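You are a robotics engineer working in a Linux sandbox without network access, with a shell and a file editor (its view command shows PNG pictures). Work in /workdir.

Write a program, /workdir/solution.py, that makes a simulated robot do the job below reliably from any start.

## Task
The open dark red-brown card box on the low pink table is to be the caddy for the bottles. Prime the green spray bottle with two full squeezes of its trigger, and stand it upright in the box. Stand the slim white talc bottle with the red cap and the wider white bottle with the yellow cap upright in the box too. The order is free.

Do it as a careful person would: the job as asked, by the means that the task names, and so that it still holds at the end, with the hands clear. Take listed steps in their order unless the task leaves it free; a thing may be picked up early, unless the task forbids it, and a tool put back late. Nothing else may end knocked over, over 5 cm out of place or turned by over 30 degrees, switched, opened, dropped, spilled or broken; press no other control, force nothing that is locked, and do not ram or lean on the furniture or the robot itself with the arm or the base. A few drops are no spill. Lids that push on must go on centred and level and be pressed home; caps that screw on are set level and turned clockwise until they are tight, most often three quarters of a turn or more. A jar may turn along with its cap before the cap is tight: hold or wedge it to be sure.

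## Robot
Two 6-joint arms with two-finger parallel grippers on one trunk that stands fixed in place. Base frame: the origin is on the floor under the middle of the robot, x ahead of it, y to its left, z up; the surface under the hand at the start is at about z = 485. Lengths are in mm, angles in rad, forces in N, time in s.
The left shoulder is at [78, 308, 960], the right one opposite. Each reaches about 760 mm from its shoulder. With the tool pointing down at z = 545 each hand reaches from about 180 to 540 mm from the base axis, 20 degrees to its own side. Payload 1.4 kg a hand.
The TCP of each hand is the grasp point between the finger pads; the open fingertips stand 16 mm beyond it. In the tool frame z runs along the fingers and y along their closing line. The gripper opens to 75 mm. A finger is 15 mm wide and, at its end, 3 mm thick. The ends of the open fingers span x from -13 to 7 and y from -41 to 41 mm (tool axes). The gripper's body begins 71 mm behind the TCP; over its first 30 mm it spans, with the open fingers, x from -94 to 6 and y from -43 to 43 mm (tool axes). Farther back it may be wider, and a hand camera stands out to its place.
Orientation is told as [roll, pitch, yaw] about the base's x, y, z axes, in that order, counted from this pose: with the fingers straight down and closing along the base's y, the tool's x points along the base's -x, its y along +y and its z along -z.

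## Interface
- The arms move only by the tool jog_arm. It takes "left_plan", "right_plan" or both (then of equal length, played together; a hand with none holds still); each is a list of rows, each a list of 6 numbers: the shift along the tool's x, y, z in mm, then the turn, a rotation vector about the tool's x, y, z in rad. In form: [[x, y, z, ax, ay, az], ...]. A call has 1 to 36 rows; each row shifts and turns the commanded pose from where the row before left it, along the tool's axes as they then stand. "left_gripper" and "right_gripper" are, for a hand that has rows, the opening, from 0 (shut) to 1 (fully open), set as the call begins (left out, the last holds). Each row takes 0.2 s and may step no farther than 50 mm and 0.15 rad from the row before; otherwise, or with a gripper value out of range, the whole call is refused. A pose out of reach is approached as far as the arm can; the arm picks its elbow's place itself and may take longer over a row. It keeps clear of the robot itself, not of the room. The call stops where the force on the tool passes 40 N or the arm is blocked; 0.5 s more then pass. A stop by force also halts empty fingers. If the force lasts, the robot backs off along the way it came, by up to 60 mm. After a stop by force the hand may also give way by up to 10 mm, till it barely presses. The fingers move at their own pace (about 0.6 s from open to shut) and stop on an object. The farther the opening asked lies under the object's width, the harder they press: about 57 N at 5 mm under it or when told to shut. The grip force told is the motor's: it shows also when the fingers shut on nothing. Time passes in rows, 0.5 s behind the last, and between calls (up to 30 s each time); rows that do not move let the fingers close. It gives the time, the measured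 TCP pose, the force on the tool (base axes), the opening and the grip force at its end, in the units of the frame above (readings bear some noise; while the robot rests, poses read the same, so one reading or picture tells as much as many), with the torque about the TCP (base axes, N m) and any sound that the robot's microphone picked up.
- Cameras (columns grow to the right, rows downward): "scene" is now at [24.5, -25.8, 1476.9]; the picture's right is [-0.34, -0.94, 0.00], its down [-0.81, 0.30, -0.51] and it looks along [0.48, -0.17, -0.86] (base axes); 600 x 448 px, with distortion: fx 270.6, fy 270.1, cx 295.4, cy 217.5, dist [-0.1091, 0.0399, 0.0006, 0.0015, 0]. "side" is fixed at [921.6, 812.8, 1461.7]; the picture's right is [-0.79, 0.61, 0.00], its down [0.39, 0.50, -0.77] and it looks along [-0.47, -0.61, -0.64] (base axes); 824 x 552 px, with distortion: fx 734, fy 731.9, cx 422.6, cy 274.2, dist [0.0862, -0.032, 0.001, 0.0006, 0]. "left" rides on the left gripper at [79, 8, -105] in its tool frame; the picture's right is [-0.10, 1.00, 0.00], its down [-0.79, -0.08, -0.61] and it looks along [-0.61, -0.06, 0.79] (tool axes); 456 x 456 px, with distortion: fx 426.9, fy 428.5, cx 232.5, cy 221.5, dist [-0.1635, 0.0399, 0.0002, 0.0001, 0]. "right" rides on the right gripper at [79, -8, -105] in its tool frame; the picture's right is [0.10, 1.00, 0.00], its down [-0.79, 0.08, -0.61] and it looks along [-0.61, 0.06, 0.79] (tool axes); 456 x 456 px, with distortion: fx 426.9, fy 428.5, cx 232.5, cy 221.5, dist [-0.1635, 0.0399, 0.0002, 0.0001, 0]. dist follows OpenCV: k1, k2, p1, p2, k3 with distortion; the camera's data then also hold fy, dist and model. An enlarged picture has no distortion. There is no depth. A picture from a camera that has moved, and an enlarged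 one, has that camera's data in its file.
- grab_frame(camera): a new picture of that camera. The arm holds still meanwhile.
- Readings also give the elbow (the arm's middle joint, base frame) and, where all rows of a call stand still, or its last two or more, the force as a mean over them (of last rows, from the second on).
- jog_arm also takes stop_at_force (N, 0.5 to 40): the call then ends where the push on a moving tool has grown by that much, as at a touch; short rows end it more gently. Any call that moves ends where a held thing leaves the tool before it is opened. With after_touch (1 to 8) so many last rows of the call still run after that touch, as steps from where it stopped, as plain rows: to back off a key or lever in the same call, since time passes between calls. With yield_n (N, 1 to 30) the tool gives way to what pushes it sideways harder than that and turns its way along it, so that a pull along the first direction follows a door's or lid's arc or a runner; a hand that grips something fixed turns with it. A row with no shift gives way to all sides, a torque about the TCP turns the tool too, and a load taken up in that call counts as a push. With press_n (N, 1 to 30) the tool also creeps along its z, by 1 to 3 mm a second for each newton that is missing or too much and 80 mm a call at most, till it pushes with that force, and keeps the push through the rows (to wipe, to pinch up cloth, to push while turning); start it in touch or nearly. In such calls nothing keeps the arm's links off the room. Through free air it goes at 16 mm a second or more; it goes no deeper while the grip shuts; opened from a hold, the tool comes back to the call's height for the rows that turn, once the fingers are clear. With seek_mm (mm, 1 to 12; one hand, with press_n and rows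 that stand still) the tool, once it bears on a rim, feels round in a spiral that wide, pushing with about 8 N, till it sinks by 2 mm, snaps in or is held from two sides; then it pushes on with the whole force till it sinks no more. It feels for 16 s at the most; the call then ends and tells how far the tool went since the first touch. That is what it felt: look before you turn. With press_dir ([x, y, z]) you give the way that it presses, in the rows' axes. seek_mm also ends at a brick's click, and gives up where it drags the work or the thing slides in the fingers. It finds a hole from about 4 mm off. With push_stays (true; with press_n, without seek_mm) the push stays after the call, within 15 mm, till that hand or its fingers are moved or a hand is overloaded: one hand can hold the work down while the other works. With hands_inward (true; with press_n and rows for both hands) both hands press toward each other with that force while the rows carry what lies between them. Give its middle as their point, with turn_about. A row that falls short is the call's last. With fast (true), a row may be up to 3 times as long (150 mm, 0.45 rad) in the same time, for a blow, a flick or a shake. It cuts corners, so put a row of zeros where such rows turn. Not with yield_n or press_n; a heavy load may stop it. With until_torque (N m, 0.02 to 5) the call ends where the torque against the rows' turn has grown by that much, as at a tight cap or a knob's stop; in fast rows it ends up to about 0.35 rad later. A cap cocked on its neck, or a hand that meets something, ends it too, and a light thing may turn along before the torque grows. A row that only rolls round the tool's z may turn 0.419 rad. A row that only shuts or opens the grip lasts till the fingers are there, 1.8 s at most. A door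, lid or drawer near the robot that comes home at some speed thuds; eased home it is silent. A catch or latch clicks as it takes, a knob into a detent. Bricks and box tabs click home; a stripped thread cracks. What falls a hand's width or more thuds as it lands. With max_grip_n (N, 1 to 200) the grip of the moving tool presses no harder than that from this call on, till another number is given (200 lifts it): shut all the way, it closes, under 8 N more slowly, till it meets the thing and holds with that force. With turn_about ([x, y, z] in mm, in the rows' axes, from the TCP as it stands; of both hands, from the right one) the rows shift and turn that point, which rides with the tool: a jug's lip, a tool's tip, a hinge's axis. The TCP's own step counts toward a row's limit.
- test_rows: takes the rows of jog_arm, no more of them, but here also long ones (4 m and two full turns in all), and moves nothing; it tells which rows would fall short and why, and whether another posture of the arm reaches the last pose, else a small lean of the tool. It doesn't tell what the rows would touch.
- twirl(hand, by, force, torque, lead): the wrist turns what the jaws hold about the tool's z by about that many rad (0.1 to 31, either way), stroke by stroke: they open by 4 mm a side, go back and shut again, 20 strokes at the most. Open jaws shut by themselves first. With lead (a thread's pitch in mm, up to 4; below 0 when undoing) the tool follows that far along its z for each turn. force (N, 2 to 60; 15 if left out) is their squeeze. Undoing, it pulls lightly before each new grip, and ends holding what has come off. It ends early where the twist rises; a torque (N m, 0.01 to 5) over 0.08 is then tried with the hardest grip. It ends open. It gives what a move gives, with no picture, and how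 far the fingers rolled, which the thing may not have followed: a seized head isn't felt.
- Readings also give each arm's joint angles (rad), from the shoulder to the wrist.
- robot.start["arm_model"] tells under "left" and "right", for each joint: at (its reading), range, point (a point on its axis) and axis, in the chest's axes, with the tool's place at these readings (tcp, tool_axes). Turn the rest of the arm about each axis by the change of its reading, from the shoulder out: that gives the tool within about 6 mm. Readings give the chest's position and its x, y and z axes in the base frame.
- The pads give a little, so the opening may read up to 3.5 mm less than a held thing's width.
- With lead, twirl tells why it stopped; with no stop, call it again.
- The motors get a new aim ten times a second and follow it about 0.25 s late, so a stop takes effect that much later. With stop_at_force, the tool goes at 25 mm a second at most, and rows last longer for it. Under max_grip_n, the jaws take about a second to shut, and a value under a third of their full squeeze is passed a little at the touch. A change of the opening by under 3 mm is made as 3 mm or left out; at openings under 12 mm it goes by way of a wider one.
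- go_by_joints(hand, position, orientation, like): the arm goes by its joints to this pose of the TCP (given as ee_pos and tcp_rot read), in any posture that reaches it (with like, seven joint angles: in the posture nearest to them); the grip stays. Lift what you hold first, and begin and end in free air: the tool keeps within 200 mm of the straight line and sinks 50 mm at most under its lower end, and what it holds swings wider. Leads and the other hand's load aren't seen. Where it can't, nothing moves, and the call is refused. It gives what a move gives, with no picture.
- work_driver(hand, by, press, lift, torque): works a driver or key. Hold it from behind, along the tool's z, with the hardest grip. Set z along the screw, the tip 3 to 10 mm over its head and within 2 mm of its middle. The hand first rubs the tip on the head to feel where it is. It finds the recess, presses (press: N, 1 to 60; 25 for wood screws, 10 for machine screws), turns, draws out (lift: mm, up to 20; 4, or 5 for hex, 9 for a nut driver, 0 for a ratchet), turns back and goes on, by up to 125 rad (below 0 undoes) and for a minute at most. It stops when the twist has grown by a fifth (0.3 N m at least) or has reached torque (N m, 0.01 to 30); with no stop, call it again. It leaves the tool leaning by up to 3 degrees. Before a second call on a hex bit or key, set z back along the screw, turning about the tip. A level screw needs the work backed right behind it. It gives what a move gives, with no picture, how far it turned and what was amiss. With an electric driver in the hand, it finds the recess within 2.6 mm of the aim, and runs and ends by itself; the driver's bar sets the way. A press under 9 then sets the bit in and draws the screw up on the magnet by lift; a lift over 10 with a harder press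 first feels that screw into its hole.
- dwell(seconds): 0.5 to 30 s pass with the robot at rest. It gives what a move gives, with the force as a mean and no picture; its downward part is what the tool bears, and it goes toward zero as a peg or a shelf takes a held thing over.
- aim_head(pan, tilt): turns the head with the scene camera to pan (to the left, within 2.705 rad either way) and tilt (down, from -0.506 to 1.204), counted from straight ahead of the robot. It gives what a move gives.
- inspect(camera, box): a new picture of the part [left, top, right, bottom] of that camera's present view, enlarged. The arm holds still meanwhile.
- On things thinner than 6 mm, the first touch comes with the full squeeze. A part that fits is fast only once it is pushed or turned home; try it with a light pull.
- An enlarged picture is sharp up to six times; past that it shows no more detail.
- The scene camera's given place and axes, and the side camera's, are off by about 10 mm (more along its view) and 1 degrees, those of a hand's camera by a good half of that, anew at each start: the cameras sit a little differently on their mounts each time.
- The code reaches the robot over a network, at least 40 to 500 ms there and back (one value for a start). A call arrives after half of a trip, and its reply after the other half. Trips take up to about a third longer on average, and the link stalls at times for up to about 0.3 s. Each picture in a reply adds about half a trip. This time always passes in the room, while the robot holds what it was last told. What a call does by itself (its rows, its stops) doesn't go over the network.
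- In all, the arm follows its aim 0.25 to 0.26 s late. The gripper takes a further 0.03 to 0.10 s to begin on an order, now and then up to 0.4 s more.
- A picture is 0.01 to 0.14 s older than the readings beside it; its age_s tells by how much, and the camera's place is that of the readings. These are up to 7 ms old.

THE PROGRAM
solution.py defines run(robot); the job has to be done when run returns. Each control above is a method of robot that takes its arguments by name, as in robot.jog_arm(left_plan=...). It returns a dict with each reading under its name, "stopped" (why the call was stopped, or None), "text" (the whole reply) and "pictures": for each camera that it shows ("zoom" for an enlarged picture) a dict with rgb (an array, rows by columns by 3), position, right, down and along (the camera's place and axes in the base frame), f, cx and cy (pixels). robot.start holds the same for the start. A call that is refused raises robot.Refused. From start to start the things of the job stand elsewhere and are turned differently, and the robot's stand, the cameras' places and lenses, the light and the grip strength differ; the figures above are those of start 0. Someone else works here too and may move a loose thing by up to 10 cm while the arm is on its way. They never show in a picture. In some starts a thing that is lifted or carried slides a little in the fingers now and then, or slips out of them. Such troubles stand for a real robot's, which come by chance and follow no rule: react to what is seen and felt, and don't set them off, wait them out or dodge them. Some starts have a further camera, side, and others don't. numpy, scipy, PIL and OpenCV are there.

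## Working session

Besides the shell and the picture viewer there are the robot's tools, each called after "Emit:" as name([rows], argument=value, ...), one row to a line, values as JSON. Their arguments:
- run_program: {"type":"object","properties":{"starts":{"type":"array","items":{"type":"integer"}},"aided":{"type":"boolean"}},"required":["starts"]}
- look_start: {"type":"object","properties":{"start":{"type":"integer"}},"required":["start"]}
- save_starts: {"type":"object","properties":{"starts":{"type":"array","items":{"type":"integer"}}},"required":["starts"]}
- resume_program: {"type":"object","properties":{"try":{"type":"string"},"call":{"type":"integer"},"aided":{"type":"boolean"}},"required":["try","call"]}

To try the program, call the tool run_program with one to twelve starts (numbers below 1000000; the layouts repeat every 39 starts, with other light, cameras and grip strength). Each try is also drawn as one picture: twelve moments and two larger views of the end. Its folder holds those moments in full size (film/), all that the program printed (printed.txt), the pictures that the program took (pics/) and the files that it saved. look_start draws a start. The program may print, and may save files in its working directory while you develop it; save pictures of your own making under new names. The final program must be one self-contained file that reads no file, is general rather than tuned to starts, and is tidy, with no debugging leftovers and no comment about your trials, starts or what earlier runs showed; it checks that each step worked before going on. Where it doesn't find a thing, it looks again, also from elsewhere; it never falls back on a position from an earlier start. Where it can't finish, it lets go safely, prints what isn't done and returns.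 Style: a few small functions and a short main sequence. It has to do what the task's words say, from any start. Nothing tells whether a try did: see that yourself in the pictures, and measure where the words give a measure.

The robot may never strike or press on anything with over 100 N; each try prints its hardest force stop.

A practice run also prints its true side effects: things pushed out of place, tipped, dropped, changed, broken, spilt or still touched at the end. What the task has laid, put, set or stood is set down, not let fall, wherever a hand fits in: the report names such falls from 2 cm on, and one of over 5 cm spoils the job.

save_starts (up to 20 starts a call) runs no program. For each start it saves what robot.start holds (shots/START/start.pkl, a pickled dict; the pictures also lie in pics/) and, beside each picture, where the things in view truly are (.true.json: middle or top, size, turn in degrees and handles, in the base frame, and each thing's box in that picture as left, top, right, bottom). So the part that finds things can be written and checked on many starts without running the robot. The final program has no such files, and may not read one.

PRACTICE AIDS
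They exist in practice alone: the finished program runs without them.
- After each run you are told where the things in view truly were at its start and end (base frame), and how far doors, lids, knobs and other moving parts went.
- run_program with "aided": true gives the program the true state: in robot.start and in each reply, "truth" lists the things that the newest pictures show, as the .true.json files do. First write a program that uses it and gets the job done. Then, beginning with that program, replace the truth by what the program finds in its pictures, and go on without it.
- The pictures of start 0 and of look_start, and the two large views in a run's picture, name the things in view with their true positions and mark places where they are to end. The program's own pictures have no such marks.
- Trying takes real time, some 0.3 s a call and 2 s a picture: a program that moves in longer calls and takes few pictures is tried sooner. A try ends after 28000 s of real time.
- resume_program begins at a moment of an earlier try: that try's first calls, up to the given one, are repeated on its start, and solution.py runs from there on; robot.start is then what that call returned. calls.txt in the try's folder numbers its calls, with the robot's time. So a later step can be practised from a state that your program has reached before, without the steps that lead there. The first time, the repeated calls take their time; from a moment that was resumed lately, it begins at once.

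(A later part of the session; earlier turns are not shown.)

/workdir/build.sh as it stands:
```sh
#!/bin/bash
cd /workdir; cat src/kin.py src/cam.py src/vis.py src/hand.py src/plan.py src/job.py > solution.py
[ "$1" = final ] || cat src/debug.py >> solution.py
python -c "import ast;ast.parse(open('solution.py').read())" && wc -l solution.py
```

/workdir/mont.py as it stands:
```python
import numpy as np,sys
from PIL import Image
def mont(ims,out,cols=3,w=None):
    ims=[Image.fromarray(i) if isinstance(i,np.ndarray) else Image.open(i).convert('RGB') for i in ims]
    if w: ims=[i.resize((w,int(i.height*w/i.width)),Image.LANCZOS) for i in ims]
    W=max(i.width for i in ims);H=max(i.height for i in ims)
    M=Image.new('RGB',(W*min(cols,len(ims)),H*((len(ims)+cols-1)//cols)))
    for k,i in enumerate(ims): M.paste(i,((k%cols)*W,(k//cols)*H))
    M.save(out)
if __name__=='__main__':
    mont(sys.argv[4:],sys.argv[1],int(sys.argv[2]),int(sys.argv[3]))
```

Emit:
run_program(starts=[546,547,548,549,551,552,553,554,555,556,557,558])

```text
start 546: the program ran to its end; ended at 419 s after 193 calls; force stops 0; side effects: none; picture: runs/048_start546/film.png
truly, at the start (base frame, mm): water spray bottle trigger middle [376.0, 79.0, 665.0], turned to -0.0 degrees (shut 0.0, open 20.0); water spray bottle middle [407.0, 76.0, 597.0], turned -5.0 degrees; gift case top [483.0, -221.0, 489.0], turned -174.0 degrees; talc bottle middle [264.0, -60.0, 538.0], turned 51.0 degrees; micellar water bottle middle [339.0, -115.0, 551.0], turned 30.0 degrees; white silk posy middle [281.0, -320.0, 597.0], turned 45.0 degrees; lid middle [339.0, -115.0, 612.0], turned 30.0 degrees; keepsake box middle [483.0, -221.0, 510.0], turned -174.0 degrees; small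 vase middle [285.0, -323.0, 533.0], turned 45.0 degrees; talc bottle cap middle [264.0, -60.0, 585.0], turned 51.0 degrees; flask cap middle [93.0, -272.0, 703.0], turned 45.0 degrees; vacuum flask middle [93.0, -272.0, 596.0], turned 45.0 degrees
truly, at the end (base frame, mm): water spray bottle trigger middle [476.0, -261.0, 669.0], turned to -0.0 degrees (shut 0.0, open 20.0); water spray bottle middle [496.0, -237.0, 601.0], turned 51.0 degrees; gift case top [483.0, -221.0, 489.0], turned -174.0 degrees; talc bottle middle [448.0, -276.0, 542.0], turned -133.0 degrees; micellar water bottle middle [446.0, -184.0, 555.0], turned 16.0 degrees; white silk posy middle [281.0, -320.0, 597.0], turned 45.0 degrees; flask cap middle [93.0, -272.0, 703.0], turned 45.0 degrees; talc bottle cap middle [448.0, -276.0, 589.0], turned -133.0 degrees; lid middle [446.0, -184.0, 616.0], turned 16.0 degrees; small vase middle [285.0, -323.0, 533.0], turned 45.0 degrees; vacuum flask middle [93.0, -272.0, 596.0], turned 45.0 degrees; bubble tissue box middle [126.0, -493.0, 533.0], turned 42.0 degrees
truly, parts that move: water spray bottle trigger turns from 0 (shut) to 20 (open) degrees: -0 at the start, -0 to 20 on the way, -0 at the end

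start 547: the program ran to its end; ended at 647 s after 323 calls; force stops 0; side effects: none; picture: runs/048_start547/film.png
truly, at the start (base frame, mm): water spray bottle trigger middle [407.0, 110.0, 665.0], turned to -0.0 degrees (shut 0.0, open 20.0); water spray bottle middle [378.0, 101.0, 597.0], turned -161.0 degrees; gift case top [620.0, 24.0, 489.0], turned 179.0 degrees; talc bottle middle [284.0, -153.0, 538.0], turned 104.0 degrees; micellar water bottle middle [369.0, -155.0, 551.0], turned -122.0 degrees; lid middle [369.0, -155.0, 612.0], turned -122.0 degrees; flask cap middle [358.0, -330.0, 703.0], turned 90.0 degrees; white silk posy middle [525.0, -231.0, 597.0], turned 90.0 degrees; talc bottle cap middle [284.0, -153.0, 585.0], turned 104.0 degrees; vacuum flask middle [358.0, -330.0, 596.0], turned 90.0 degrees; small vase middle [530.0, -230.0, 533.0], turned 90.0 degrees; soft handbag middle [531.0, 700.0, 823.0]; keepsake box middle [620.0, 24.0, 510.0], turned 179.0 degrees; bubble tissue box middle [538.0, -462.0, 533.0], turned 87.0 degrees; pink shoulder strap middle [612.0, 698.0, 782.0]
truly, at the end (base frame, mm): water spray bottle trigger middle [667.0, 37.0, 669.0], turned to -0.0 degrees (shut 0.0, open 20.0); water spray bottle middle [639.0, 25.0, 601.0], turned -156.0 degrees; gift case top [620.0, 24.0, 489.0], turned 179.0 degrees; talc bottle middle [586.0, -36.0, 542.0], turned 151.0 degrees; micellar water bottle middle [594.0, 64.0, 555.0], turned -56.0 degrees; flask cap middle [358.0, -330.0, 703.0], turned 90.0 degrees; vacuum flask middle [358.0, -330.0, 596.0], turned 90.0 degrees; soft handbag middle [531.0, 700.0, 823.0]; white silk posy middle [525.0, -231.0, 597.0], turned 90.0 degrees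; pink shoulder strap middle [612.0, 698.0, 782.0]; bubble tissue box middle [538.0, -462.0, 533.0], turned 87.0 degrees
truly, parts that move: water spray bottle trigger turns from 0 (shut) to 20 (open) degrees: -0 at the start, -0 to 20 on the way, -0 at the end
Trouble: the spray bottle is out of reach that way

start 548: the program ran to its end; ended at 503 s after 265 calls; force stops 0; side effects: none; picture: runs/048_start548/film.png
truly, at the start (base frame, mm): water spray bottle trigger middle [427.0, 119.0, 665.0], turned to -0.0 degrees (shut 0.0, open 20.0); water spray bottle middle [414.0, 146.0, 597.0], turned 116.0 degrees; gift case top [559.0, -125.0, 489.0], turned 48.0 degrees; talc bottle middle [263.0, -98.0, 538.0], turned -71.0 degrees; micellar water bottle middle [393.0, 24.0, 551.0], turned 41.0 degrees; white silk posy middle [292.0, -308.0, 597.0], turned 45.0 degrees; lid middle [393.0, 24.0, 612.0], turned 41.0 degrees; talc bottle cap middle [263.0, -98.0, 585.0], turned -71.0 degrees; small vase middle [296.0, -312.0, 533.0], turned 45.0 degrees; keepsake box middle [559.0, -125.0, 510.0], turned 48.0 degrees
truly, at the end (base frame, mm): water spray bottle trigger middle [621.0, -147.0, 669.0], turned to -0.0 degrees (shut 0.0, open 20.0); water spray bottle middle [598.0, -126.0, 601.0], turned 138.0 degrees; gift case top [560.0, -125.0, 489.0], turned 48.0 degrees; talc bottle middle [572.0, -192.0, 542.0], turned 127.0 degrees; micellar water bottle middle [510.0, -124.0, 555.0], turned -26.0 degrees; white silk posy middle [292.0, -308.0, 597.0], turned 45.0 degrees; small vase middle [296.0, -312.0, 533.0], turned 45.0 degrees; bubble tissue box middle [138.0, -482.0, 533.0], turned 42.0 degrees; lid middle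 [510.0, -124.0, 616.0], turned -26.0 degrees
truly, parts that move: water spray bottle trigger turns from 0 (shut) to 20 (open) degrees: -0 at the start, -0 to 20 on the way, -0 at the end
Trouble: the left arm was stopped: stopped in row 2 (left hand): the held thing left the tool; the commanded pose is now the measured one

start 549: the program ran to its end; ended at 427 s after 220 calls; force stops 0; side effects: none; picture: runs/048_start549/film.png
truly, at the start (base frame, mm): water spray bottle trigger middle [462.0, 196.0, 665.0], turned to -0.0 degrees (shut 0.0, open 20.0); water spray bottle middle [434.0, 184.0, 597.0], turned -156.0 degrees; gift case top [566.0, -176.0, 489.0], turned 64.0 degrees; talc bottle middle [272.0, -114.0, 538.0], turned 50.0 degrees; micellar water bottle middle [412.0, -18.0, 551.0], turned 121.0 degrees; white silk posy middle [298.0, -303.0, 597.0], turned 45.0 degrees; lid middle [412.0, -18.0, 612.0], turned 121.0 degrees; talc bottle cap middle [272.0, -114.0, 585.0], turned 50.0 degrees; small vase middle [302.0, -306.0, 533.0], turned 45.0 degrees; flask cap middle [110.0, -255.0, 703.0], turned 45.0 degrees; keepsake box middle [566.0, -176.0, 510.0], turned 64.0 degrees; vacuum flask middle [110.0, -255.0, 596.0], turned 45.0 degrees
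truly, at the end (base frame, mm): water spray bottle trigger middle [645.0, -168.0, 669.0], turned to -0.0 degrees (shut 0.0, open 20.0); water spray bottle middle [616.0, -178.0, 601.0], turned -161.0 degrees; gift case top [567.0, -176.0, 489.0], turned 64.0 degrees; talc bottle middle [541.0, -124.0, 542.0], turned 117.0 degrees; micellar water bottle middle [517.0, -190.0, 555.0], turned 119.0 degrees; white silk posy middle [298.0, -303.0, 597.0], turned 45.0 degrees; flask cap middle [110.0, -255.0, 703.0], turned 45.0 degrees; lid middle [517.0, -190.0, 616.0], turned 119.0 degrees; small vase middle [302.0, -306.0, 533.0], turned 45.0 degrees; vacuum flask middle [110.0, -255.0, 596.0], turned 45.0 degrees; bubble tissue box middle [143.0, -476.0, 533.0], turned 42.0 degrees
truly, parts that move: water spray bottle trigger turns from 0 (shut) to 20 (open) degrees: -0 at the start, -0 to 20 on the way, -0 at the end

start 551: the program ran to its end; ended at 1142 s after 808 calls; force stops 0; side effects: none; picture: runs/048_start551/film.png
truly, at the start (base frame, mm): water spray bottle trigger middle [491.0, 107.0, 665.0], turned to -0.0 degrees (shut 0.0, open 20.0); water spray bottle middle [517.0, 123.0, 597.0], turned 31.0 degrees; gift case top [581.0, -81.0, 489.0], turned -143.0 degrees; talc bottle middle [423.0, -24.0, 538.0], turned -64.0 degrees; micellar water bottle middle [363.0, 51.0, 551.0], turned -68.0 degrees; lid middle [363.0, 51.0, 612.0], turned -68.0 degrees; flask cap middle [208.0, -208.0, 703.0], turned 45.0 degrees; white silk posy middle [396.0, -255.0, 597.0], turned 45.0 degrees; talc bottle cap middle [423.0, -24.0, 585.0], turned -64.0 degrees; vacuum flask middle [208.0, -208.0, 596.0], turned 45.0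 degrees; small vase middle [400.0, -259.0, 533.0], turned 45.0 degrees; keepsake box middle [581.0, -81.0, 510.0], turned -143.0 degrees; bubble tissue box middle [242.0, -429.0, 533.0], turned 42.0 degrees
truly, at the end (base frame, mm): water spray bottle trigger middle [476.0, 114.0, 665.0], turned to -0.0 degrees (shut 0.0, open 20.0); water spray bottle middle [503.0, 100.0, 597.0], turned -28.0 degrees; gift case top [581.0, -81.0, 489.0], turned -143.0 degrees; talc bottle middle [582.0, -157.0, 542.0], turned -81.0 degrees; micellar water bottle middle [530.0, -68.0, 555.0], turned -73.0 degrees; flask cap middle [208.0, -208.0, 703.0], turned 45.0 degrees; white silk posy middle [396.0, -255.0, 597.0], turned 45.0 degrees; bubble tissue box middle [242.0, -429.0, 533.0], turned 42.0 degrees; vacuum flask middle [208.0, -208.0, 596.0], turned 45.0 degrees; small vase middle [400.0, -259.0, 533.0], turned 45.0 degrees
truly, parts that move: water spray bottle trigger turns from 0 (shut) to 20 (open) degrees: -0 at the start, -0 to -0 on the way, -0 at the end
Not done: the spray bottle has had 0 of its 2 squeezes.
Not done: the spray bottle hasn't been stood in the box.

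start 552: the program ran to its end; ended at 418 s after 231 calls; force stops 0; side effects: none; picture: runs/048_start552/film.png
truly, at the start (base frame, mm): water spray bottle trigger middle [437.0, -64.0, 665.0], turned to -0.0 degrees (shut 0.0, open 20.0); water spray bottle middle [456.0, -40.0, 597.0], turned 51.0 degrees; gift case top [609.0, -217.0, 489.0], turned -131.0 degrees; talc bottle middle [266.0, -171.0, 538.0], turned -113.0 degrees; micellar water bottle middle [337.0, -84.0, 551.0], turned 163.0 degrees; white silk posy middle [303.0, -369.0, 597.0], turned 45.0 degrees; small vase middle [307.0, -372.0, 533.0], turned 45.0 degrees; talc bottle cap middle [266.0, -171.0, 585.0], turned -113.0 degrees; flask cap middle [114.0, -321.0, 703.0], turned 45.0 degrees; lid middle [337.0, -84.0, 612.0], turned 163.0 degrees; vacuum flask middle [114.0, -321.0, 596.0], turned 45.0 degrees; keepsake box middle [609.0, -217.0, 510.0], turned -131.0 degrees; bubble tissue box middle [148.0, -542.0, 533.0], turned 42.0 degrees
truly, at the end (base frame, mm): water spray bottle trigger middle [608.0, -200.0, 669.0], turned to -0.0 degrees (shut 0.0, open 20.0); water spray bottle middle [637.0, -210.0, 601.0], turned -18.0 degrees; gift case top [610.0, -216.0, 489.0], turned -131.0 degrees; talc bottle middle [631.0, -281.0, 542.0], turned -164.0 degrees; micellar water bottle middle [558.0, -217.0, 555.0], turned -156.0 degrees; white silk posy middle [303.0, -369.0, 597.0], turned 45.0 degrees; flask cap middle [114.0, -321.0, 703.0], turned 45.0 degrees; vacuum flask middle [114.0, -321.0, 596.0], turned 45.0 degrees; small vase middle [307.0, -372.0, 533.0], turned 45.0 degrees; bubble tissue box middle [148.0, -542.0, 533.0], turned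 42.0 degrees; lid middle [558.0, -217.0, 616.0], turned -156.0 degrees
truly, parts that move: water spray bottle trigger turns from 0 (shut) to 20 (open) degrees: -0 at the start, -0 to 20 on the way, -0 at the end

start 553: the program ran to its end; ended at 368 s after 181 calls; force stops 0; side effects: none; picture: runs/048_start553/film.png
truly, at the start (base frame, mm): water spray bottle trigger middle [661.0, 111.0, 665.0], turned to -0.0 degrees (shut 0.0, open 20.0); water spray bottle middle [644.0, 137.0, 597.0], turned 123.0 degrees; gift case top [566.0, -157.0, 489.0], turned -151.0 degrees; talc bottle middle [467.0, -30.0, 538.0], turned 159.0 degrees; micellar water bottle middle [388.0, -49.0, 551.0], turned -42.0 degrees; white silk posy middle [412.0, -271.0, 597.0], turned 45.0 degrees; flask cap middle [223.0, -223.0, 703.0], turned 45.0 degrees; lid middle [388.0, -49.0, 612.0], turned -42.0 degrees; vacuum flask middle [223.0, -223.0, 596.0], turned 45.0 degrees; small vase middle [416.0, -274.0, 533.0], turned 45.0 degrees; talc bottle cap middle [467.0, -30.0, 585.0], turned 159.0 degrees; keepsake box middle [566.0, -157.0, 510.0], turned -151.0 degrees; bubble tissue box middle [257.0, -444.0, 533.0], turned 42.0 degrees
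truly, at the end (base frame, mm): water spray bottle trigger middle [602.0, -148.0, 669.0], turned to -0.0 degrees (shut 0.0, open 20.0); water spray bottle middle [587.0, -121.0, 601.0], turned 119.0 degrees; gift case top [566.0, -157.0, 489.0], turned -151.0 degrees; talc bottle middle [554.0, -223.0, 542.0], turned 70.0 degrees; micellar water bottle middle [523.0, -144.0, 555.0], turned -91.0 degrees; flask cap middle [223.0, -223.0, 703.0], turned 45.0 degrees; white silk posy middle [412.0, -271.0, 597.0], turned 45.0 degrees; bubble tissue box middle [257.0, -444.0, 533.0], turned 42.0 degrees; vacuum flask middle [223.0, -223.0, 596.0], turned 45.0 degrees; small vase middle [416.0, -274.0, 533.0], turned 45.0 degrees; talc bottle cap middle [554.0, -223.0, 589.0], turned 70.0 degrees; lid middle [523.0, -144.0, 616.0], turned -91.0 degrees
truly, parts that move: water spray bottle trigger turns from 0 (shut) to 20 (open) degrees: -0 at the start, -0 to 20 on the way, -0 at the end; desk lamp switch slides from 0 (shut) to 2 (open) mm: -0 at the start, -0 to -0 on the way, -0 at the end

start 554: the program ran to its end; ended at 263 s after 156 calls; force stops 0; side effects: talc bottle/cap is still touched; picture: runs/048_start554/film.png
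truly, at the start (base frame, mm): water spray bottle trigger middle [581.0, 154.0, 665.0], turned to -0.0 degrees (shut 0.0, open 20.0); water spray bottle middle [600.0, 129.0, 597.0], turned -54.0 degrees; gift case top [678.0, -83.0, 489.0], turned -77.0 degrees; talc bottle middle [307.0, -122.0, 538.0], turned -21.0 degrees; micellar water bottle middle [535.0, 33.0, 551.0], turned 176.0 degrees; flask cap middle [218.0, -147.0, 703.0], turned 45.0 degrees; white silk posy middle [406.0, -195.0, 597.0], turned 45.0 degrees; talc bottle cap middle [307.0, -122.0, 585.0], turned -21.0 degrees; vacuum flask middle [218.0, -147.0, 596.0], turned 45.0 degrees; small vase middle [410.0, -198.0, 533.0], turned 45.0 degrees; lid middle [535.0, 33.0, 612.0], turned 176.0 degrees; bubble tissue box middle [252.0, -368.0, 533.0], turned 42.0 degrees
truly, at the end (base frame, mm): water spray bottle trigger middle [581.0, 154.0, 665.0], turned to -0.0 degrees (shut 0.0, open 20.0); water spray bottle middle [600.0, 129.0, 597.0], turned -54.0 degrees; gift case top [680.0, -83.0, 489.0], turned -77.0 degrees; talc bottle middle [296.0, -147.0, 1370.0], turned -13.0 degrees; micellar water bottle middle [665.0, -129.0, 555.0], turned 143.0 degrees; talc bottle cap middle [292.0, -125.0, 1411.0], turned -13.0 degrees; white silk posy middle [406.0, -195.0, 597.0], turned 45.0 degrees; flask cap middle [218.0, -147.0, 703.0], turned 45.0 degrees; bubble tissue box middle [252.0, -368.0, 533.0], turned 42.0 degrees
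truly, parts that move: water spray bottle trigger turns from 0 (shut) to 20 (open) degrees: -0 at the start, -0 to -0 on the way, -0 at the end
Trouble: there is no room to put the talc bottle down
Trouble: there is no room to put the talc bottle down
Trouble: there is no room to put the talc bottle down
Trouble: there is no room to put the talc bottle down
Trouble: there is no room to put the talc bottle down
Trouble: there is no room to put the talc bottle down
Trouble: there is no room to put the talc bottle down
Trouble: there is no room to put the talc bottle down
Trouble: there is no room to put the talc bottle down
Trouble: there is no room to put the talc bottle down
Trouble: there is no room to put the talc bottle down
Trouble: there is no room to put the talc bottle down
Trouble: there is no room to put the talc bottle down
Trouble: there is no room to put the talc bottle down
Trouble: there is no room to put the talc bottle down
Trouble: there is no room to put the talc bottle down
Trouble: there is no room to put the talc bottle down
Trouble: there is no room to put the talc bottle down
Trouble: there is no room to put the talc bottle down
Trouble: there is no room to put the talc bottle down
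Not done: the spray bottle has had 0 of its 2 squeezes.
Not done: the talc bottle hasn't been stood in the box.
Not done: the spray bottle hasn't been stood in the box.

start 555: the program ran to its end; ended at 547 s after 277 calls; force stops 0; side effects: none; picture: runs/048_start555/film.png
truly, at the start (base frame, mm): water spray bottle trigger middle [330.0, 57.0, 665.0], turned to -0.0 degrees (shut 0.0, open 20.0); water spray bottle middle [342.0, 85.0, 597.0], turned 67.0 degrees; gift case top [549.0, -126.0, 489.0], turned 96.0 degrees; talc bottle middle [244.0, -94.0, 538.0], turned -41.0 degrees; micellar water bottle middle [365.0, -31.0, 551.0], turned -63.0 degrees; white silk posy middle [340.0, -260.0, 597.0], turned 45.0 degrees; lid middle [365.0, -31.0, 612.0], turned -63.0 degrees; flask cap middle [152.0, -213.0, 703.0], turned 45.0 degrees; talc bottle cap middle [244.0, -94.0, 585.0], turned -41.0 degrees; small vase middle [344.0, -264.0, 533.0], turned 45.0 degrees; vacuum flask middle [152.0, -213.0, 596.0], turned 45.0 degrees; keepsake box middle [549.0, -126.0, 510.0], turned 96.0 degrees; bubble tissue box middle [186.0, -433.0, 533.0], turned 42.0 degrees
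truly, at the end (base frame, mm): water spray bottle trigger middle [491.0, -110.0, 669.0], turned to -0.0 degrees (shut 0.0, open 20.0); water spray bottle middle [522.0, -107.0, 601.0], turned 5.0 degrees; gift case top [549.0, -126.0, 489.0], turned 96.0 degrees; talc bottle middle [508.0, -176.0, 542.0], turned 1.0 degrees; micellar water bottle middle [597.0, -155.0, 555.0], turned 160.0 degrees; white silk posy middle [340.0, -260.0, 597.0], turned 45.0 degrees; flask cap middle [152.0, -213.0, 703.0], turned 45.0 degrees; bubble tissue box middle [186.0, -433.0, 533.0], turned 42.0 degrees; small vase middle [344.0, -264.0, 533.0], turned 45.0 degrees; vacuum flask middle [152.0, -213.0, 596.0], turned 45.0 degrees; talc bottle cap middle [508.0, -176.0, 589.0], turned 1.0 degrees
truly, parts that move: water spray bottle trigger turns from 0 (shut) to 20 (open) degrees: -0 at the start, -0 to 20 on the way, -0 at the end

start 556: the program ran to its end; ended at 384 s after 184 calls; force stops 0; side effects: none; picture: runs/048_start556/film.png
truly, at the start (base frame, mm): water spray bottle trigger middle [629.0, 131.0, 665.0], turned to -0.0 degrees (shut 0.0, open 20.0); water spray bottle middle [621.0, 161.0, 597.0], turned 105.0 degrees; gift case top [600.0, -23.0, 489.0], turned -44.0 degrees; talc bottle middle [450.0, -44.0, 538.0], turned 118.0 degrees; micellar water bottle middle [433.0, 110.0, 551.0], turned -178.0 degrees; flask cap middle [287.0, -149.0, 703.0], turned 45.0 degrees; white silk posy middle [475.0, -196.0, 597.0], turned 45.0 degrees; lid middle [433.0, 110.0, 612.0], turned -178.0 degrees; talc bottle cap middle [450.0, -44.0, 585.0], turned 118.0 degrees; vacuum flask middle [287.0, -149.0, 596.0], turned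 45.0 degrees; small vase middle [479.0, -200.0, 533.0], turned 45.0 degrees; bubble tissue box middle [321.0, -369.0, 533.0], turned 42.0 degrees; keepsake box middle [600.0, -23.0, 510.0], turned -44.0 degrees
truly, at the end (base frame, mm): water spray bottle trigger middle [589.0, -90.0, 669.0], turned to -0.0 degrees (shut 0.0, open 20.0); water spray bottle middle [602.0, -62.0, 601.0], turned 66.0 degrees; gift case top [600.0, -23.0, 489.0], turned -44.0 degrees; talc bottle middle [544.0, -34.0, 542.0], turned 105.0 degrees; micellar water bottle middle [608.0, 29.0, 555.0], turned 120.0 degrees; flask cap middle [287.0, -149.0, 703.0], turned 45.0 degrees; white silk posy middle [475.0, -196.0, 597.0], turned 45.0 degrees; bubble tissue box middle [321.0, -369.0, 533.0], turned 42.0 degrees; vacuum flask middle [287.0, -149.0, 596.0], turned 45.0 degrees
truly, parts that move: water spray bottle trigger turns from 0 (shut) to 20 (open) degrees: -0 at the start, -0 to 20 on the way, -0 at the end

start 557: the program ran to its end; ended at 516 s after 264 calls; force stops 0; side effects: none; picture: runs/048_start557/film.png
truly, at the start (base frame, mm): water spray bottle trigger middle [402.0, 197.0, 665.0], turned to -0.0 degrees (shut 0.0, open 20.0); water spray bottle middle [404.0, 166.0, 597.0], turned -85.0 degrees; gift case top [620.0, -18.0, 489.0], turned 89.0 degrees; talc bottle middle [325.0, -211.0, 538.0], turned -149.0 degrees; micellar water bottle middle [288.0, -27.0, 551.0], turned -163.0 degrees; flask cap middle [358.0, -302.0, 703.0], turned 90.0 degrees; talc bottle cap middle [325.0, -211.0, 585.0], turned -149.0 degrees; white silk posy middle [525.0, -203.0, 597.0], turned 90.0 degrees; lid middle [288.0, -27.0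, 612.0], turned -163.0 degrees; vacuum flask middle [358.0, -302.0, 596.0], turned 90.0 degrees; small vase middle [530.0, -202.0, 533.0], turned 90.0 degrees; keepsake box middle [620.0, -18.0, 510.0], turned 89.0 degrees; bubble tissue box middle [538.0, -434.0, 533.0], turned 87.0 degrees
truly, at the end (base frame, mm): water spray bottle trigger middle [683.0, -17.0, 669.0], turned to -0.0 degrees (shut 0.0, open 20.0); water spray bottle middle [652.0, -18.0, 601.0], turned -180.0 degrees; gift case top [620.0, -18.0, 489.0], turned 89.0 degrees; talc bottle middle [577.0, -58.0, 542.0], turned -73.0 degrees; micellar water bottle middle [584.0, 17.0, 555.0], turned -75.0 degrees; flask cap middle [358.0, -302.0, 703.0], turned 90.0 degrees; vacuum flask middle [358.0, -302.0, 596.0], turned 90.0 degrees; soft handbag middle [531.0, 700.0, 823.0]; white silk posy middle [525.0, -203.0, 597.0], turned 90.0 degrees; pink shoulder strap middle [612.0, 698.0, 782.0]; bubble tissue box middle [538.0, -434.0, 533.0], turned 87.0 degrees
truly, parts that move: water spray bottle trigger turns from 0 (shut) to 20 (open) degrees: -0 at the start, -0 to 20 on the way, -0 at the end

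start 558: the program ran to its end; ended at 422 s after 233 calls; force stops 0; side effects: none; picture: runs/048_start558/film.png
truly, at the start (base frame, mm): water spray bottle trigger middle [590.0, 195.0, 665.0], turned to -0.0 degrees (shut 0.0, open 20.0); water spray bottle middle [589.0, 164.0, 597.0], turned -92.0 degrees; gift case top [626.0, -143.0, 489.0], turned 147.0 degrees; talc bottle middle [511.0, -48.0, 538.0], turned 33.0 degrees; micellar water bottle middle [495.0, 71.0, 551.0], turned -170.0 degrees; flask cap middle [281.0, -210.0, 703.0], turned 45.0 degrees; white silk posy middle [469.0, -258.0, 597.0], turned 45.0 degrees; vacuum flask middle [281.0, -210.0, 596.0], turned 45.0 degrees; small vase middle [473.0, -261.0, 533.0], turned 45.0 degrees; talc bottle cap middle [511.0, -48.0, 585.0], turned 33.0 degrees; lid middle [495.0, 71.0, 612.0], turned -170.0 degrees; bubble tissue box middle [315.0, -431.0, 533.0], turned 42.0 degrees; keepsake box middle [626.0, -143.0, 510.0], turned 147.0 degrees
truly, at the end (base frame, mm): water spray bottle trigger middle [638.0, -186.0, 669.0], turned to -0.0 degrees (shut 0.0, open 20.0); water spray bottle middle [612.0, -169.0, 601.0], turned 147.0 degrees; gift case top [627.0, -143.0, 489.0], turned 147.0 degrees; talc bottle middle [623.0, -83.0, 542.0], turned 37.0 degrees; micellar water bottle middle [687.0, -135.0, 555.0], turned 156.0 degrees; flask cap middle [281.0, -210.0, 703.0], turned 45.0 degrees; white silk posy middle [469.0, -258.0, 597.0], turned 45.0 degrees; bubble tissue box middle [315.0, -431.0, 533.0], turned 42.0 degrees; vacuum flask middle [281.0, -210.0, 596.0], turned 45.0 degrees
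truly, parts that move: water spray bottle trigger turns from 0 (shut) to 20 (open) degrees: -0 at the start, -0 to 20 on the way, -0 at the end
```

View /workdir/runs/048_start554/film.png

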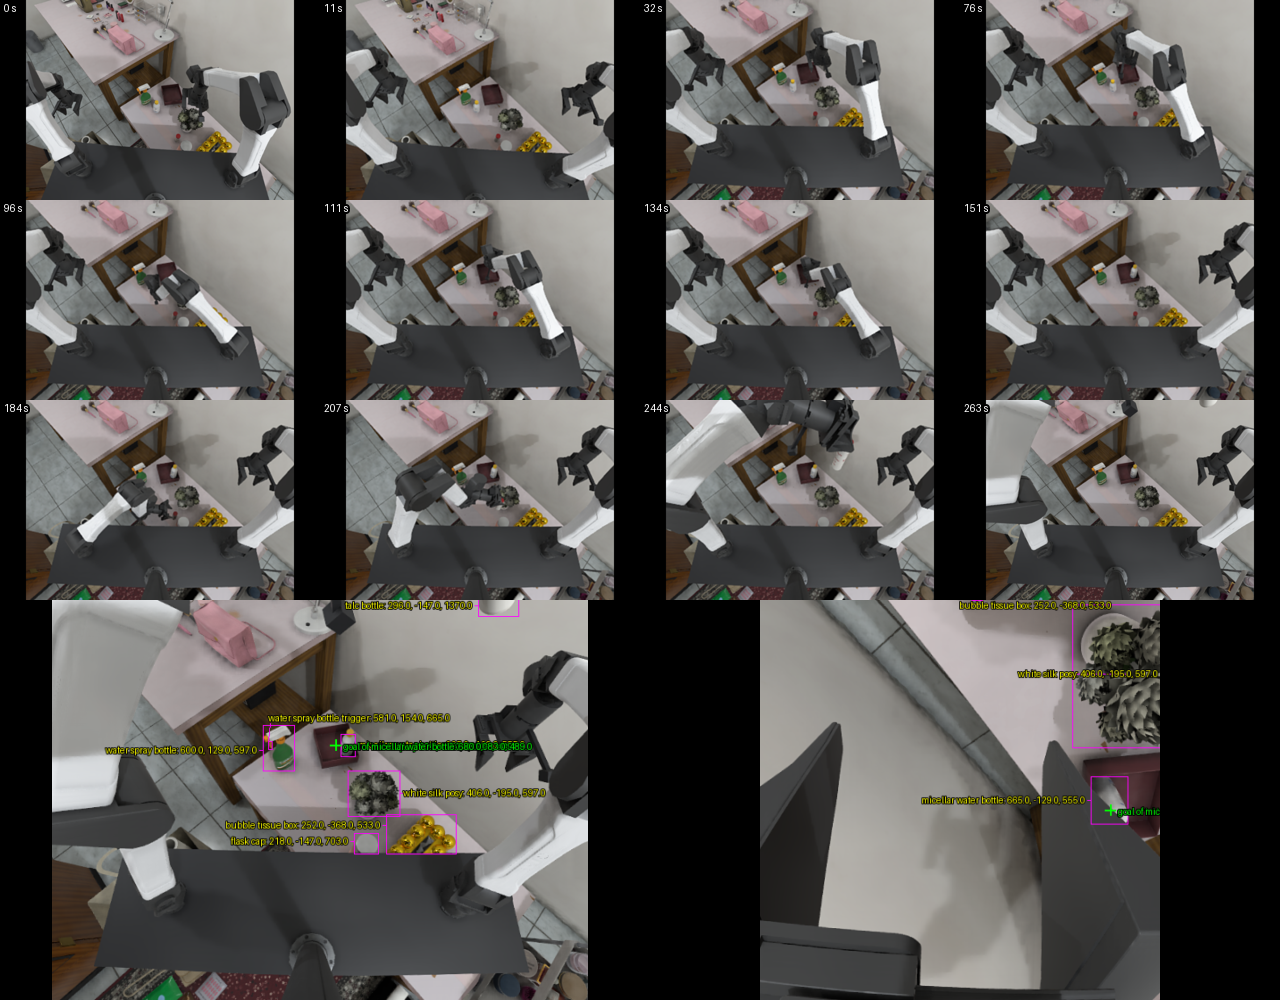

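```bash
cd /workdir; awk '$1>=60' runs/048_start554/calls.txt | tr '\n' ';' ; ls runs/048_start554/pics | grep png | tr '\n' ' '; python - <<'E'
from mont import mont
import glob
fs=sorted(glob.glob('runs/048_start551/pics/*zoom.png'));print(len(fs))
mont(fs,'pics/z2.png',6,300)
E
```

```text
60 125.7 s jog_arm;61 126.7 s jog_arm;62 127.7 s jog_arm;63 128.7 s jog_arm;64 129.7 s jog_arm;65 130.5 s jog_arm;66 131.3 s jog_arm;67 132.1 s jog_arm;68 132.8 s jog_arm;69 133.6 s jog_arm;70 134.4 s jog_arm;71 135.4 s jog_arm;72 137.2 s jog_arm;73 140.2 s jog_arm;74 142.7 s jog_arm;75 142.7 s grab_frame;76 146.9 s jog_arm;77 151.1 s jog_arm;78 151.9 s jog_arm;79 153.0 s aim_head;80 153.1 s inspect;81 163.6 s jog_arm;82 165.9 s jog_arm;83 166.0 s grab_frame;84 167.4 s jog_arm;85 171.0 s jog_arm;86 172.0 s jog_arm;87 172.1 s grab_frame;88 174.2 s jog_arm;89 177.8 s jog_arm;90 180.8 s jog_arm;91 180.9 s grab_frame;92 182.4 s jog_arm;93 184.4 s jog_arm;94 184.4 s grab_frame;95 186.1 s jog_arm;96 188.5 s jog_arm;97 189.3 s jog_arm;98 191.8 s jog_arm;99 191.9 s grab_frame;100 194.0 s jog_arm;101 195.6 s jog_arm;102 195.7 s grab_frame;103 197.8 s jog_arm;104 199.3 s jog_arm;105 199.4 s grab_frame;106 201.5 s jog_arm;107 203.1 s jog_arm;108 203.2 s grab_frame;109 205.2 s jog_arm;110 206.8 s jog_arm;111 206.9 s grab_frame;112 209.0 s jog_arm;113 210.6 s jog_arm;114 210.7 s grab_frame;115 212.8 s jog_arm;116 214.4 s jog_arm;117 214.5 s grab_frame;118 216.5 s jog_arm;119 218.1 s jog_arm;120 218.2 s grab_frame;121 220.3 s jog_arm;122 221.9 s jog_arm;123 221.9 s grab_frame;124 224.0 s jog_arm;125 225.6 s jog_arm;126 225.7 s grab_frame;127 227.8 s jog_arm;128 229.4 s jog_arm;129 229.4 s grab_frame;130 231.5 s jog_arm;131 233.1 s jog_arm;132 233.2 s grab_frame;133 235.3 s jog_arm;134 236.7 s jog_arm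;135 236.8 s grab_frame;136 238.9 s jog_arm;137 240.5 s jog_arm;138 240.5 s grab_frame;139 242.6 s jog_arm;140 244.2 s jog_arm;141 244.3 s grab_frame;142 246.3 s jog_arm;143 247.9 s jog_arm;144 248.0 s grab_frame;145 250.1 s jog_arm;146 251.9 s jog_arm;147 252.0 s grab_frame;148 254.0 s jog_arm;149 255.7 s jog_arm;150 255.7 s grab_frame;151 257.8 s jog_arm;152 259.4 s jog_arm;153 259.5 s grab_frame;154 261.6 s jog_arm;155 263.1 s jog_arm;156 263.2 s grab_frame;000_left.png 000_right.png 000_scene.png 000_side.png 009_zoom.png 013_left.png 021_right.png 024_right.png 027_right.png 030_right.png 031_right.png 035_right.png 038_right.png 042_right.png 048_right.png 057_right.png 062_right.png 067_right.png 091_right.png 097_zoom.png 101_left.png 105_left.png 110_left.png 114_left.png 119_left.png 123_left.png 126_left.png 129_left.png 133_left.png 136_left.png 139_left.png 143_left.png 146_left.png 149_left.png 152_left.png 156_left.png 159_left.png 162_left.png 166_left.png 169_left.png 172_left.png 175_left.png 179_left.png 182_left.png 20
```

View /workdir/pics/z2.png

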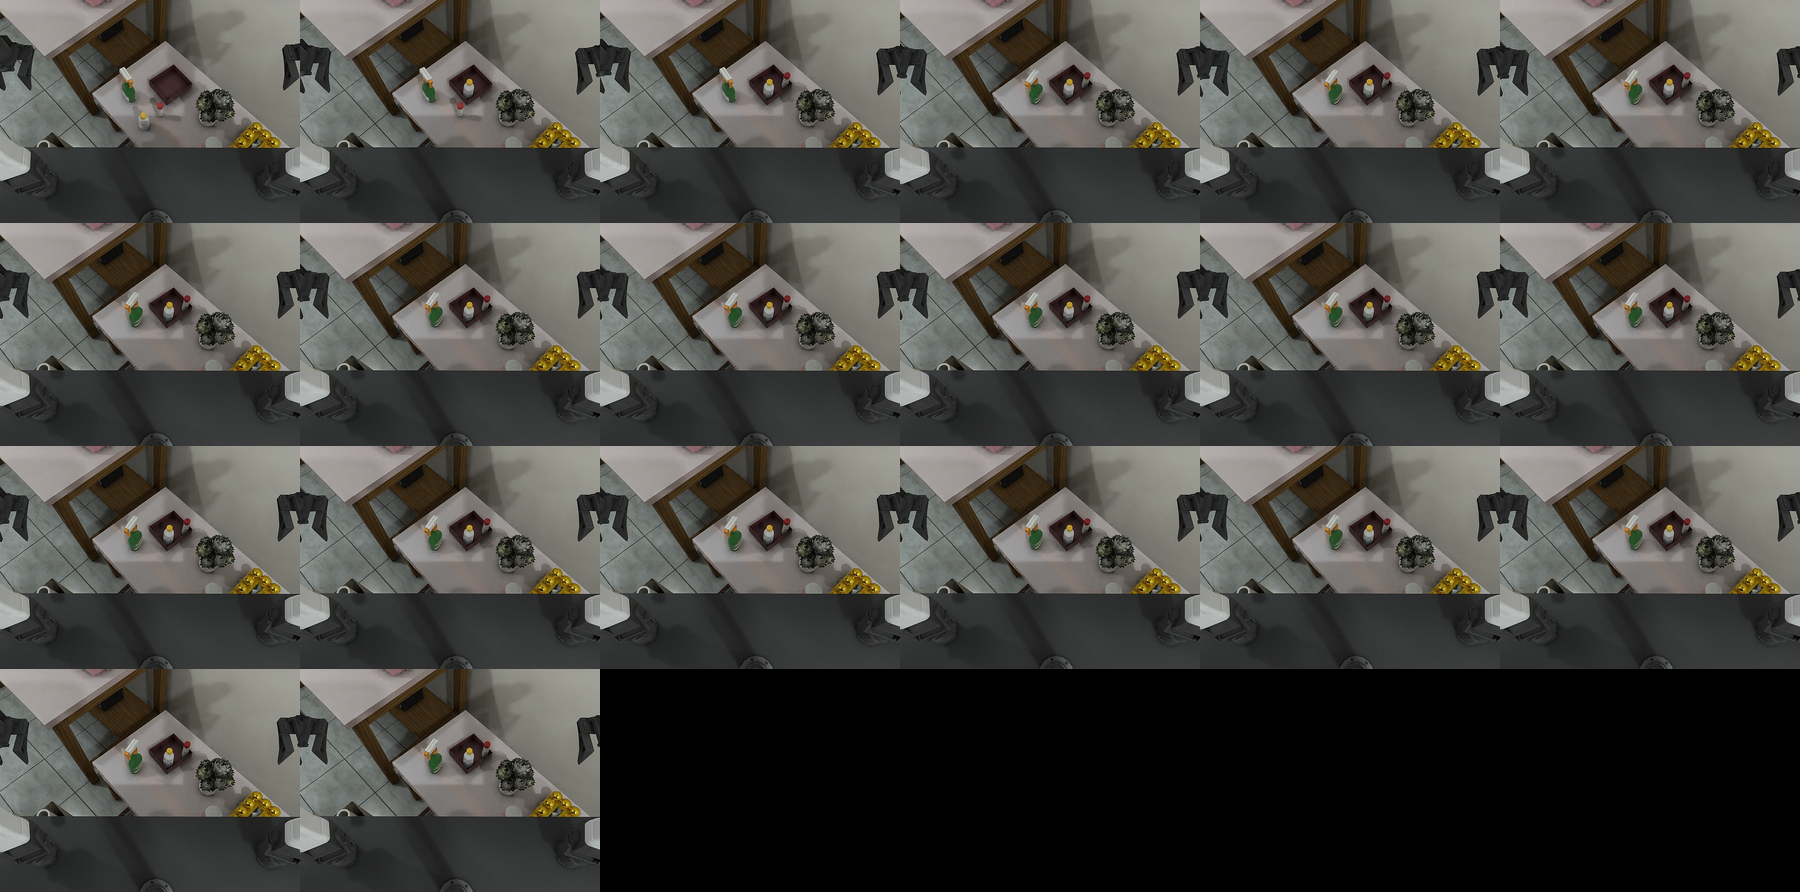

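```bash
cd /workdir; python mont.py pics/z.png 6 300 runs/048_start554/pics/{097_zoom,105_left,110_left,114_left,119_left,123_left,126_left,129_left,133_left,136_left,139_left,143_left}.png; ./build.sh
```

```text
1405 solution.py
```

View /workdir/pics/z.png

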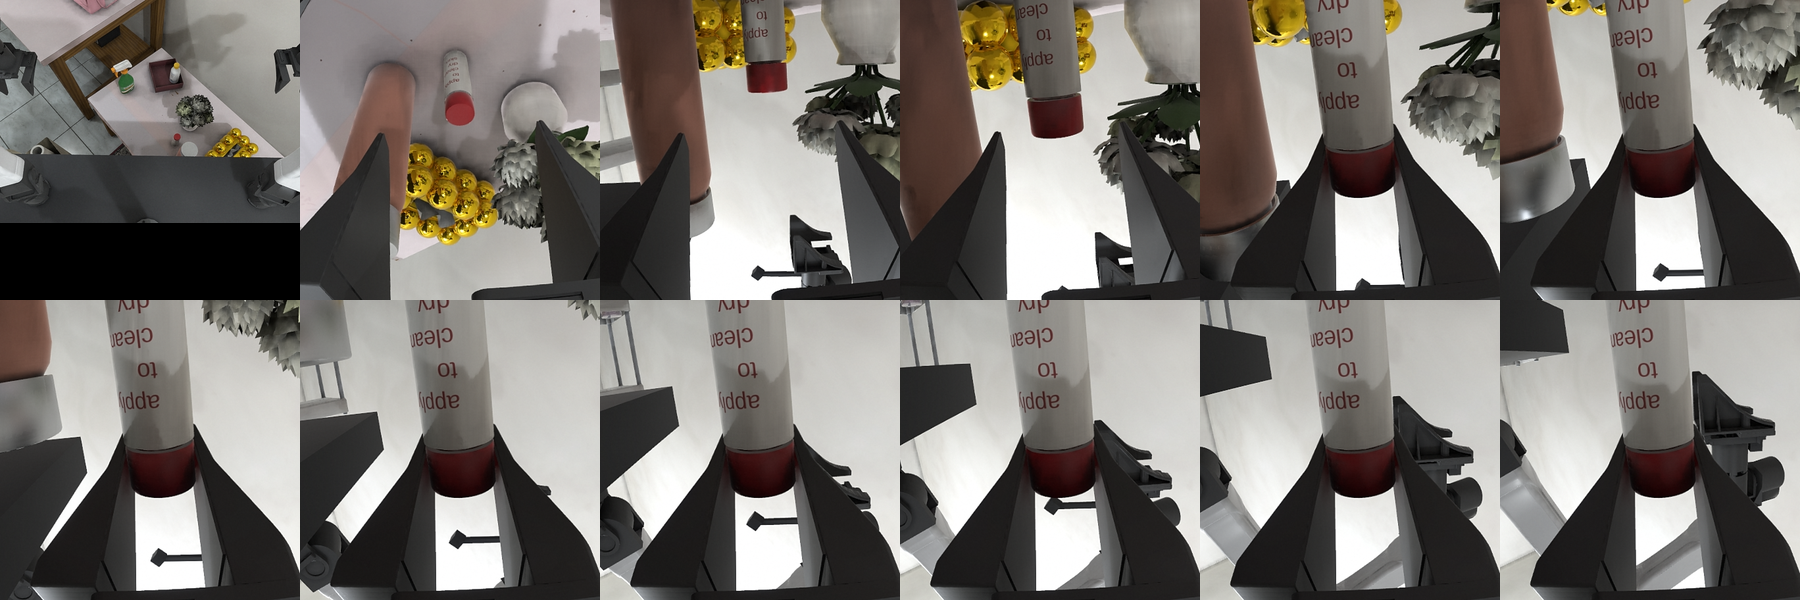

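Emit:
run_program(starts=[551,554], aided=true)

```text
start 551: the program ran to its end; ended at 588 s after 409 calls; force stops 0; side effects: none; picture: runs/049_start551/film.png
truly, at the start (base frame, mm): water spray bottle trigger middle [491.0, 107.0, 665.0], turned to -0.0 degrees (shut 0.0, open 20.0); water spray bottle middle [517.0, 123.0, 597.0], turned 31.0 degrees; gift case top [581.0, -81.0, 489.0], turned -143.0 degrees; talc bottle middle [423.0, -24.0, 538.0], turned -64.0 degrees; micellar water bottle middle [363.0, 51.0, 551.0], turned -68.0 degrees; lid middle [363.0, 51.0, 612.0], turned -68.0 degrees; flask cap middle [208.0, -208.0, 703.0], turned 45.0 degrees; white silk posy middle [396.0, -255.0, 597.0], turned 45.0 degrees; talc bottle cap middle [423.0, -24.0, 585.0], turned -64.0 degrees; vacuum flask middle [208.0, -208.0, 596.0], turned 45.0 degrees; small vase middle [400.0, -259.0, 533.0], turned 45.0 degrees; keepsake box middle [581.0, -81.0, 510.0], turned -143.0 degrees; bubble tissue box middle [242.0, -429.0, 533.0], turned 42.0 degrees
truly, at the end (base frame, mm): water spray bottle trigger middle [586.0, -36.0, 669.0], turned to -0.0 degrees (shut 0.0, open 20.0); water spray bottle middle [605.0, -60.0, 601.0], turned -53.0 degrees; gift case top [581.0, -81.0, 489.0], turned -142.0 degrees; talc bottle middle [575.0, -153.0, 542.0], turned -63.0 degrees; micellar water bottle middle [530.0, -68.0, 555.0], turned -80.0 degrees; flask cap middle [208.0, -208.0, 703.0], turned 45.0 degrees; white silk posy middle [396.0, -255.0, 597.0], turned 45.0 degrees; bubble tissue box middle [242.0, -429.0, 533.0], turned 42.0 degrees; vacuum flask middle [208.0, -208.0, 596.0], turned 45.0 degrees; small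 vase middle [400.0, -259.0, 533.0], turned 45.0 degrees
truly, parts that move: water spray bottle trigger turns from 0 (shut) to 20 (open) degrees: -0 at the start, -0 to 20 on the way, -0 at the end

start 554: the program ran to its end; ended at 567 s after 327 calls; force stops 0; side effects: none; picture: runs/049_start554/film.png
truly, at the start (base frame, mm): water spray bottle trigger middle [581.0, 154.0, 665.0], turned to -0.0 degrees (shut 0.0, open 20.0); water spray bottle middle [600.0, 129.0, 597.0], turned -54.0 degrees; gift case top [678.0, -83.0, 489.0], turned -77.0 degrees; talc bottle middle [307.0, -122.0, 538.0], turned -21.0 degrees; micellar water bottle middle [535.0, 33.0, 551.0], turned 176.0 degrees; flask cap middle [218.0, -147.0, 703.0], turned 45.0 degrees; white silk posy middle [406.0, -195.0, 597.0], turned 45.0 degrees; talc bottle cap middle [307.0, -122.0, 585.0], turned -21.0 degrees; vacuum flask middle [218.0, -147.0, 596.0], turned 45.0 degrees; small vase middle [410.0, -198.0, 533.0], turned 45.0 degrees; lid middle [535.0, 33.0, 612.0], turned 176.0 degrees; bubble tissue box middle [252.0, -368.0, 533.0], turned 42.0 degrees
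truly, at the end (base frame, mm): water spray bottle trigger middle [670.0, -66.0, 669.0], turned to -0.0 degrees (shut 0.0, open 20.0); water spray bottle middle [701.0, -72.0, 601.0], turned -10.0 degrees; gift case top [678.0, -83.0, 489.0], turned -77.0 degrees; talc bottle middle [634.0, -63.0, 542.0], turned 27.0 degrees; micellar water bottle middle [653.0, -125.0, 555.0], turned 146.0 degrees; white silk posy middle [406.0, -195.0, 597.0], turned 45.0 degrees; flask cap middle [218.0, -147.0, 703.0], turned 45.0 degrees; bubble tissue box middle [252.0, -368.0, 533.0], turned 42.0 degrees
truly, parts that move: water spray bottle trigger turns from 0 (shut) to 20 (open) degrees: -0 at the start, -0 to 20 on the way, -0 at the end; desk lamp switch slides from 0 (shut) to 2 (open) mm: -0 at the start, -0 to -0 on the way, -0 at the end
Trouble: the talc bottle isn't where it was
Trouble: the left arm was stopped: stopped in row 7 (left hand): the held thing left the tool; the commanded pose is now the measured one
```

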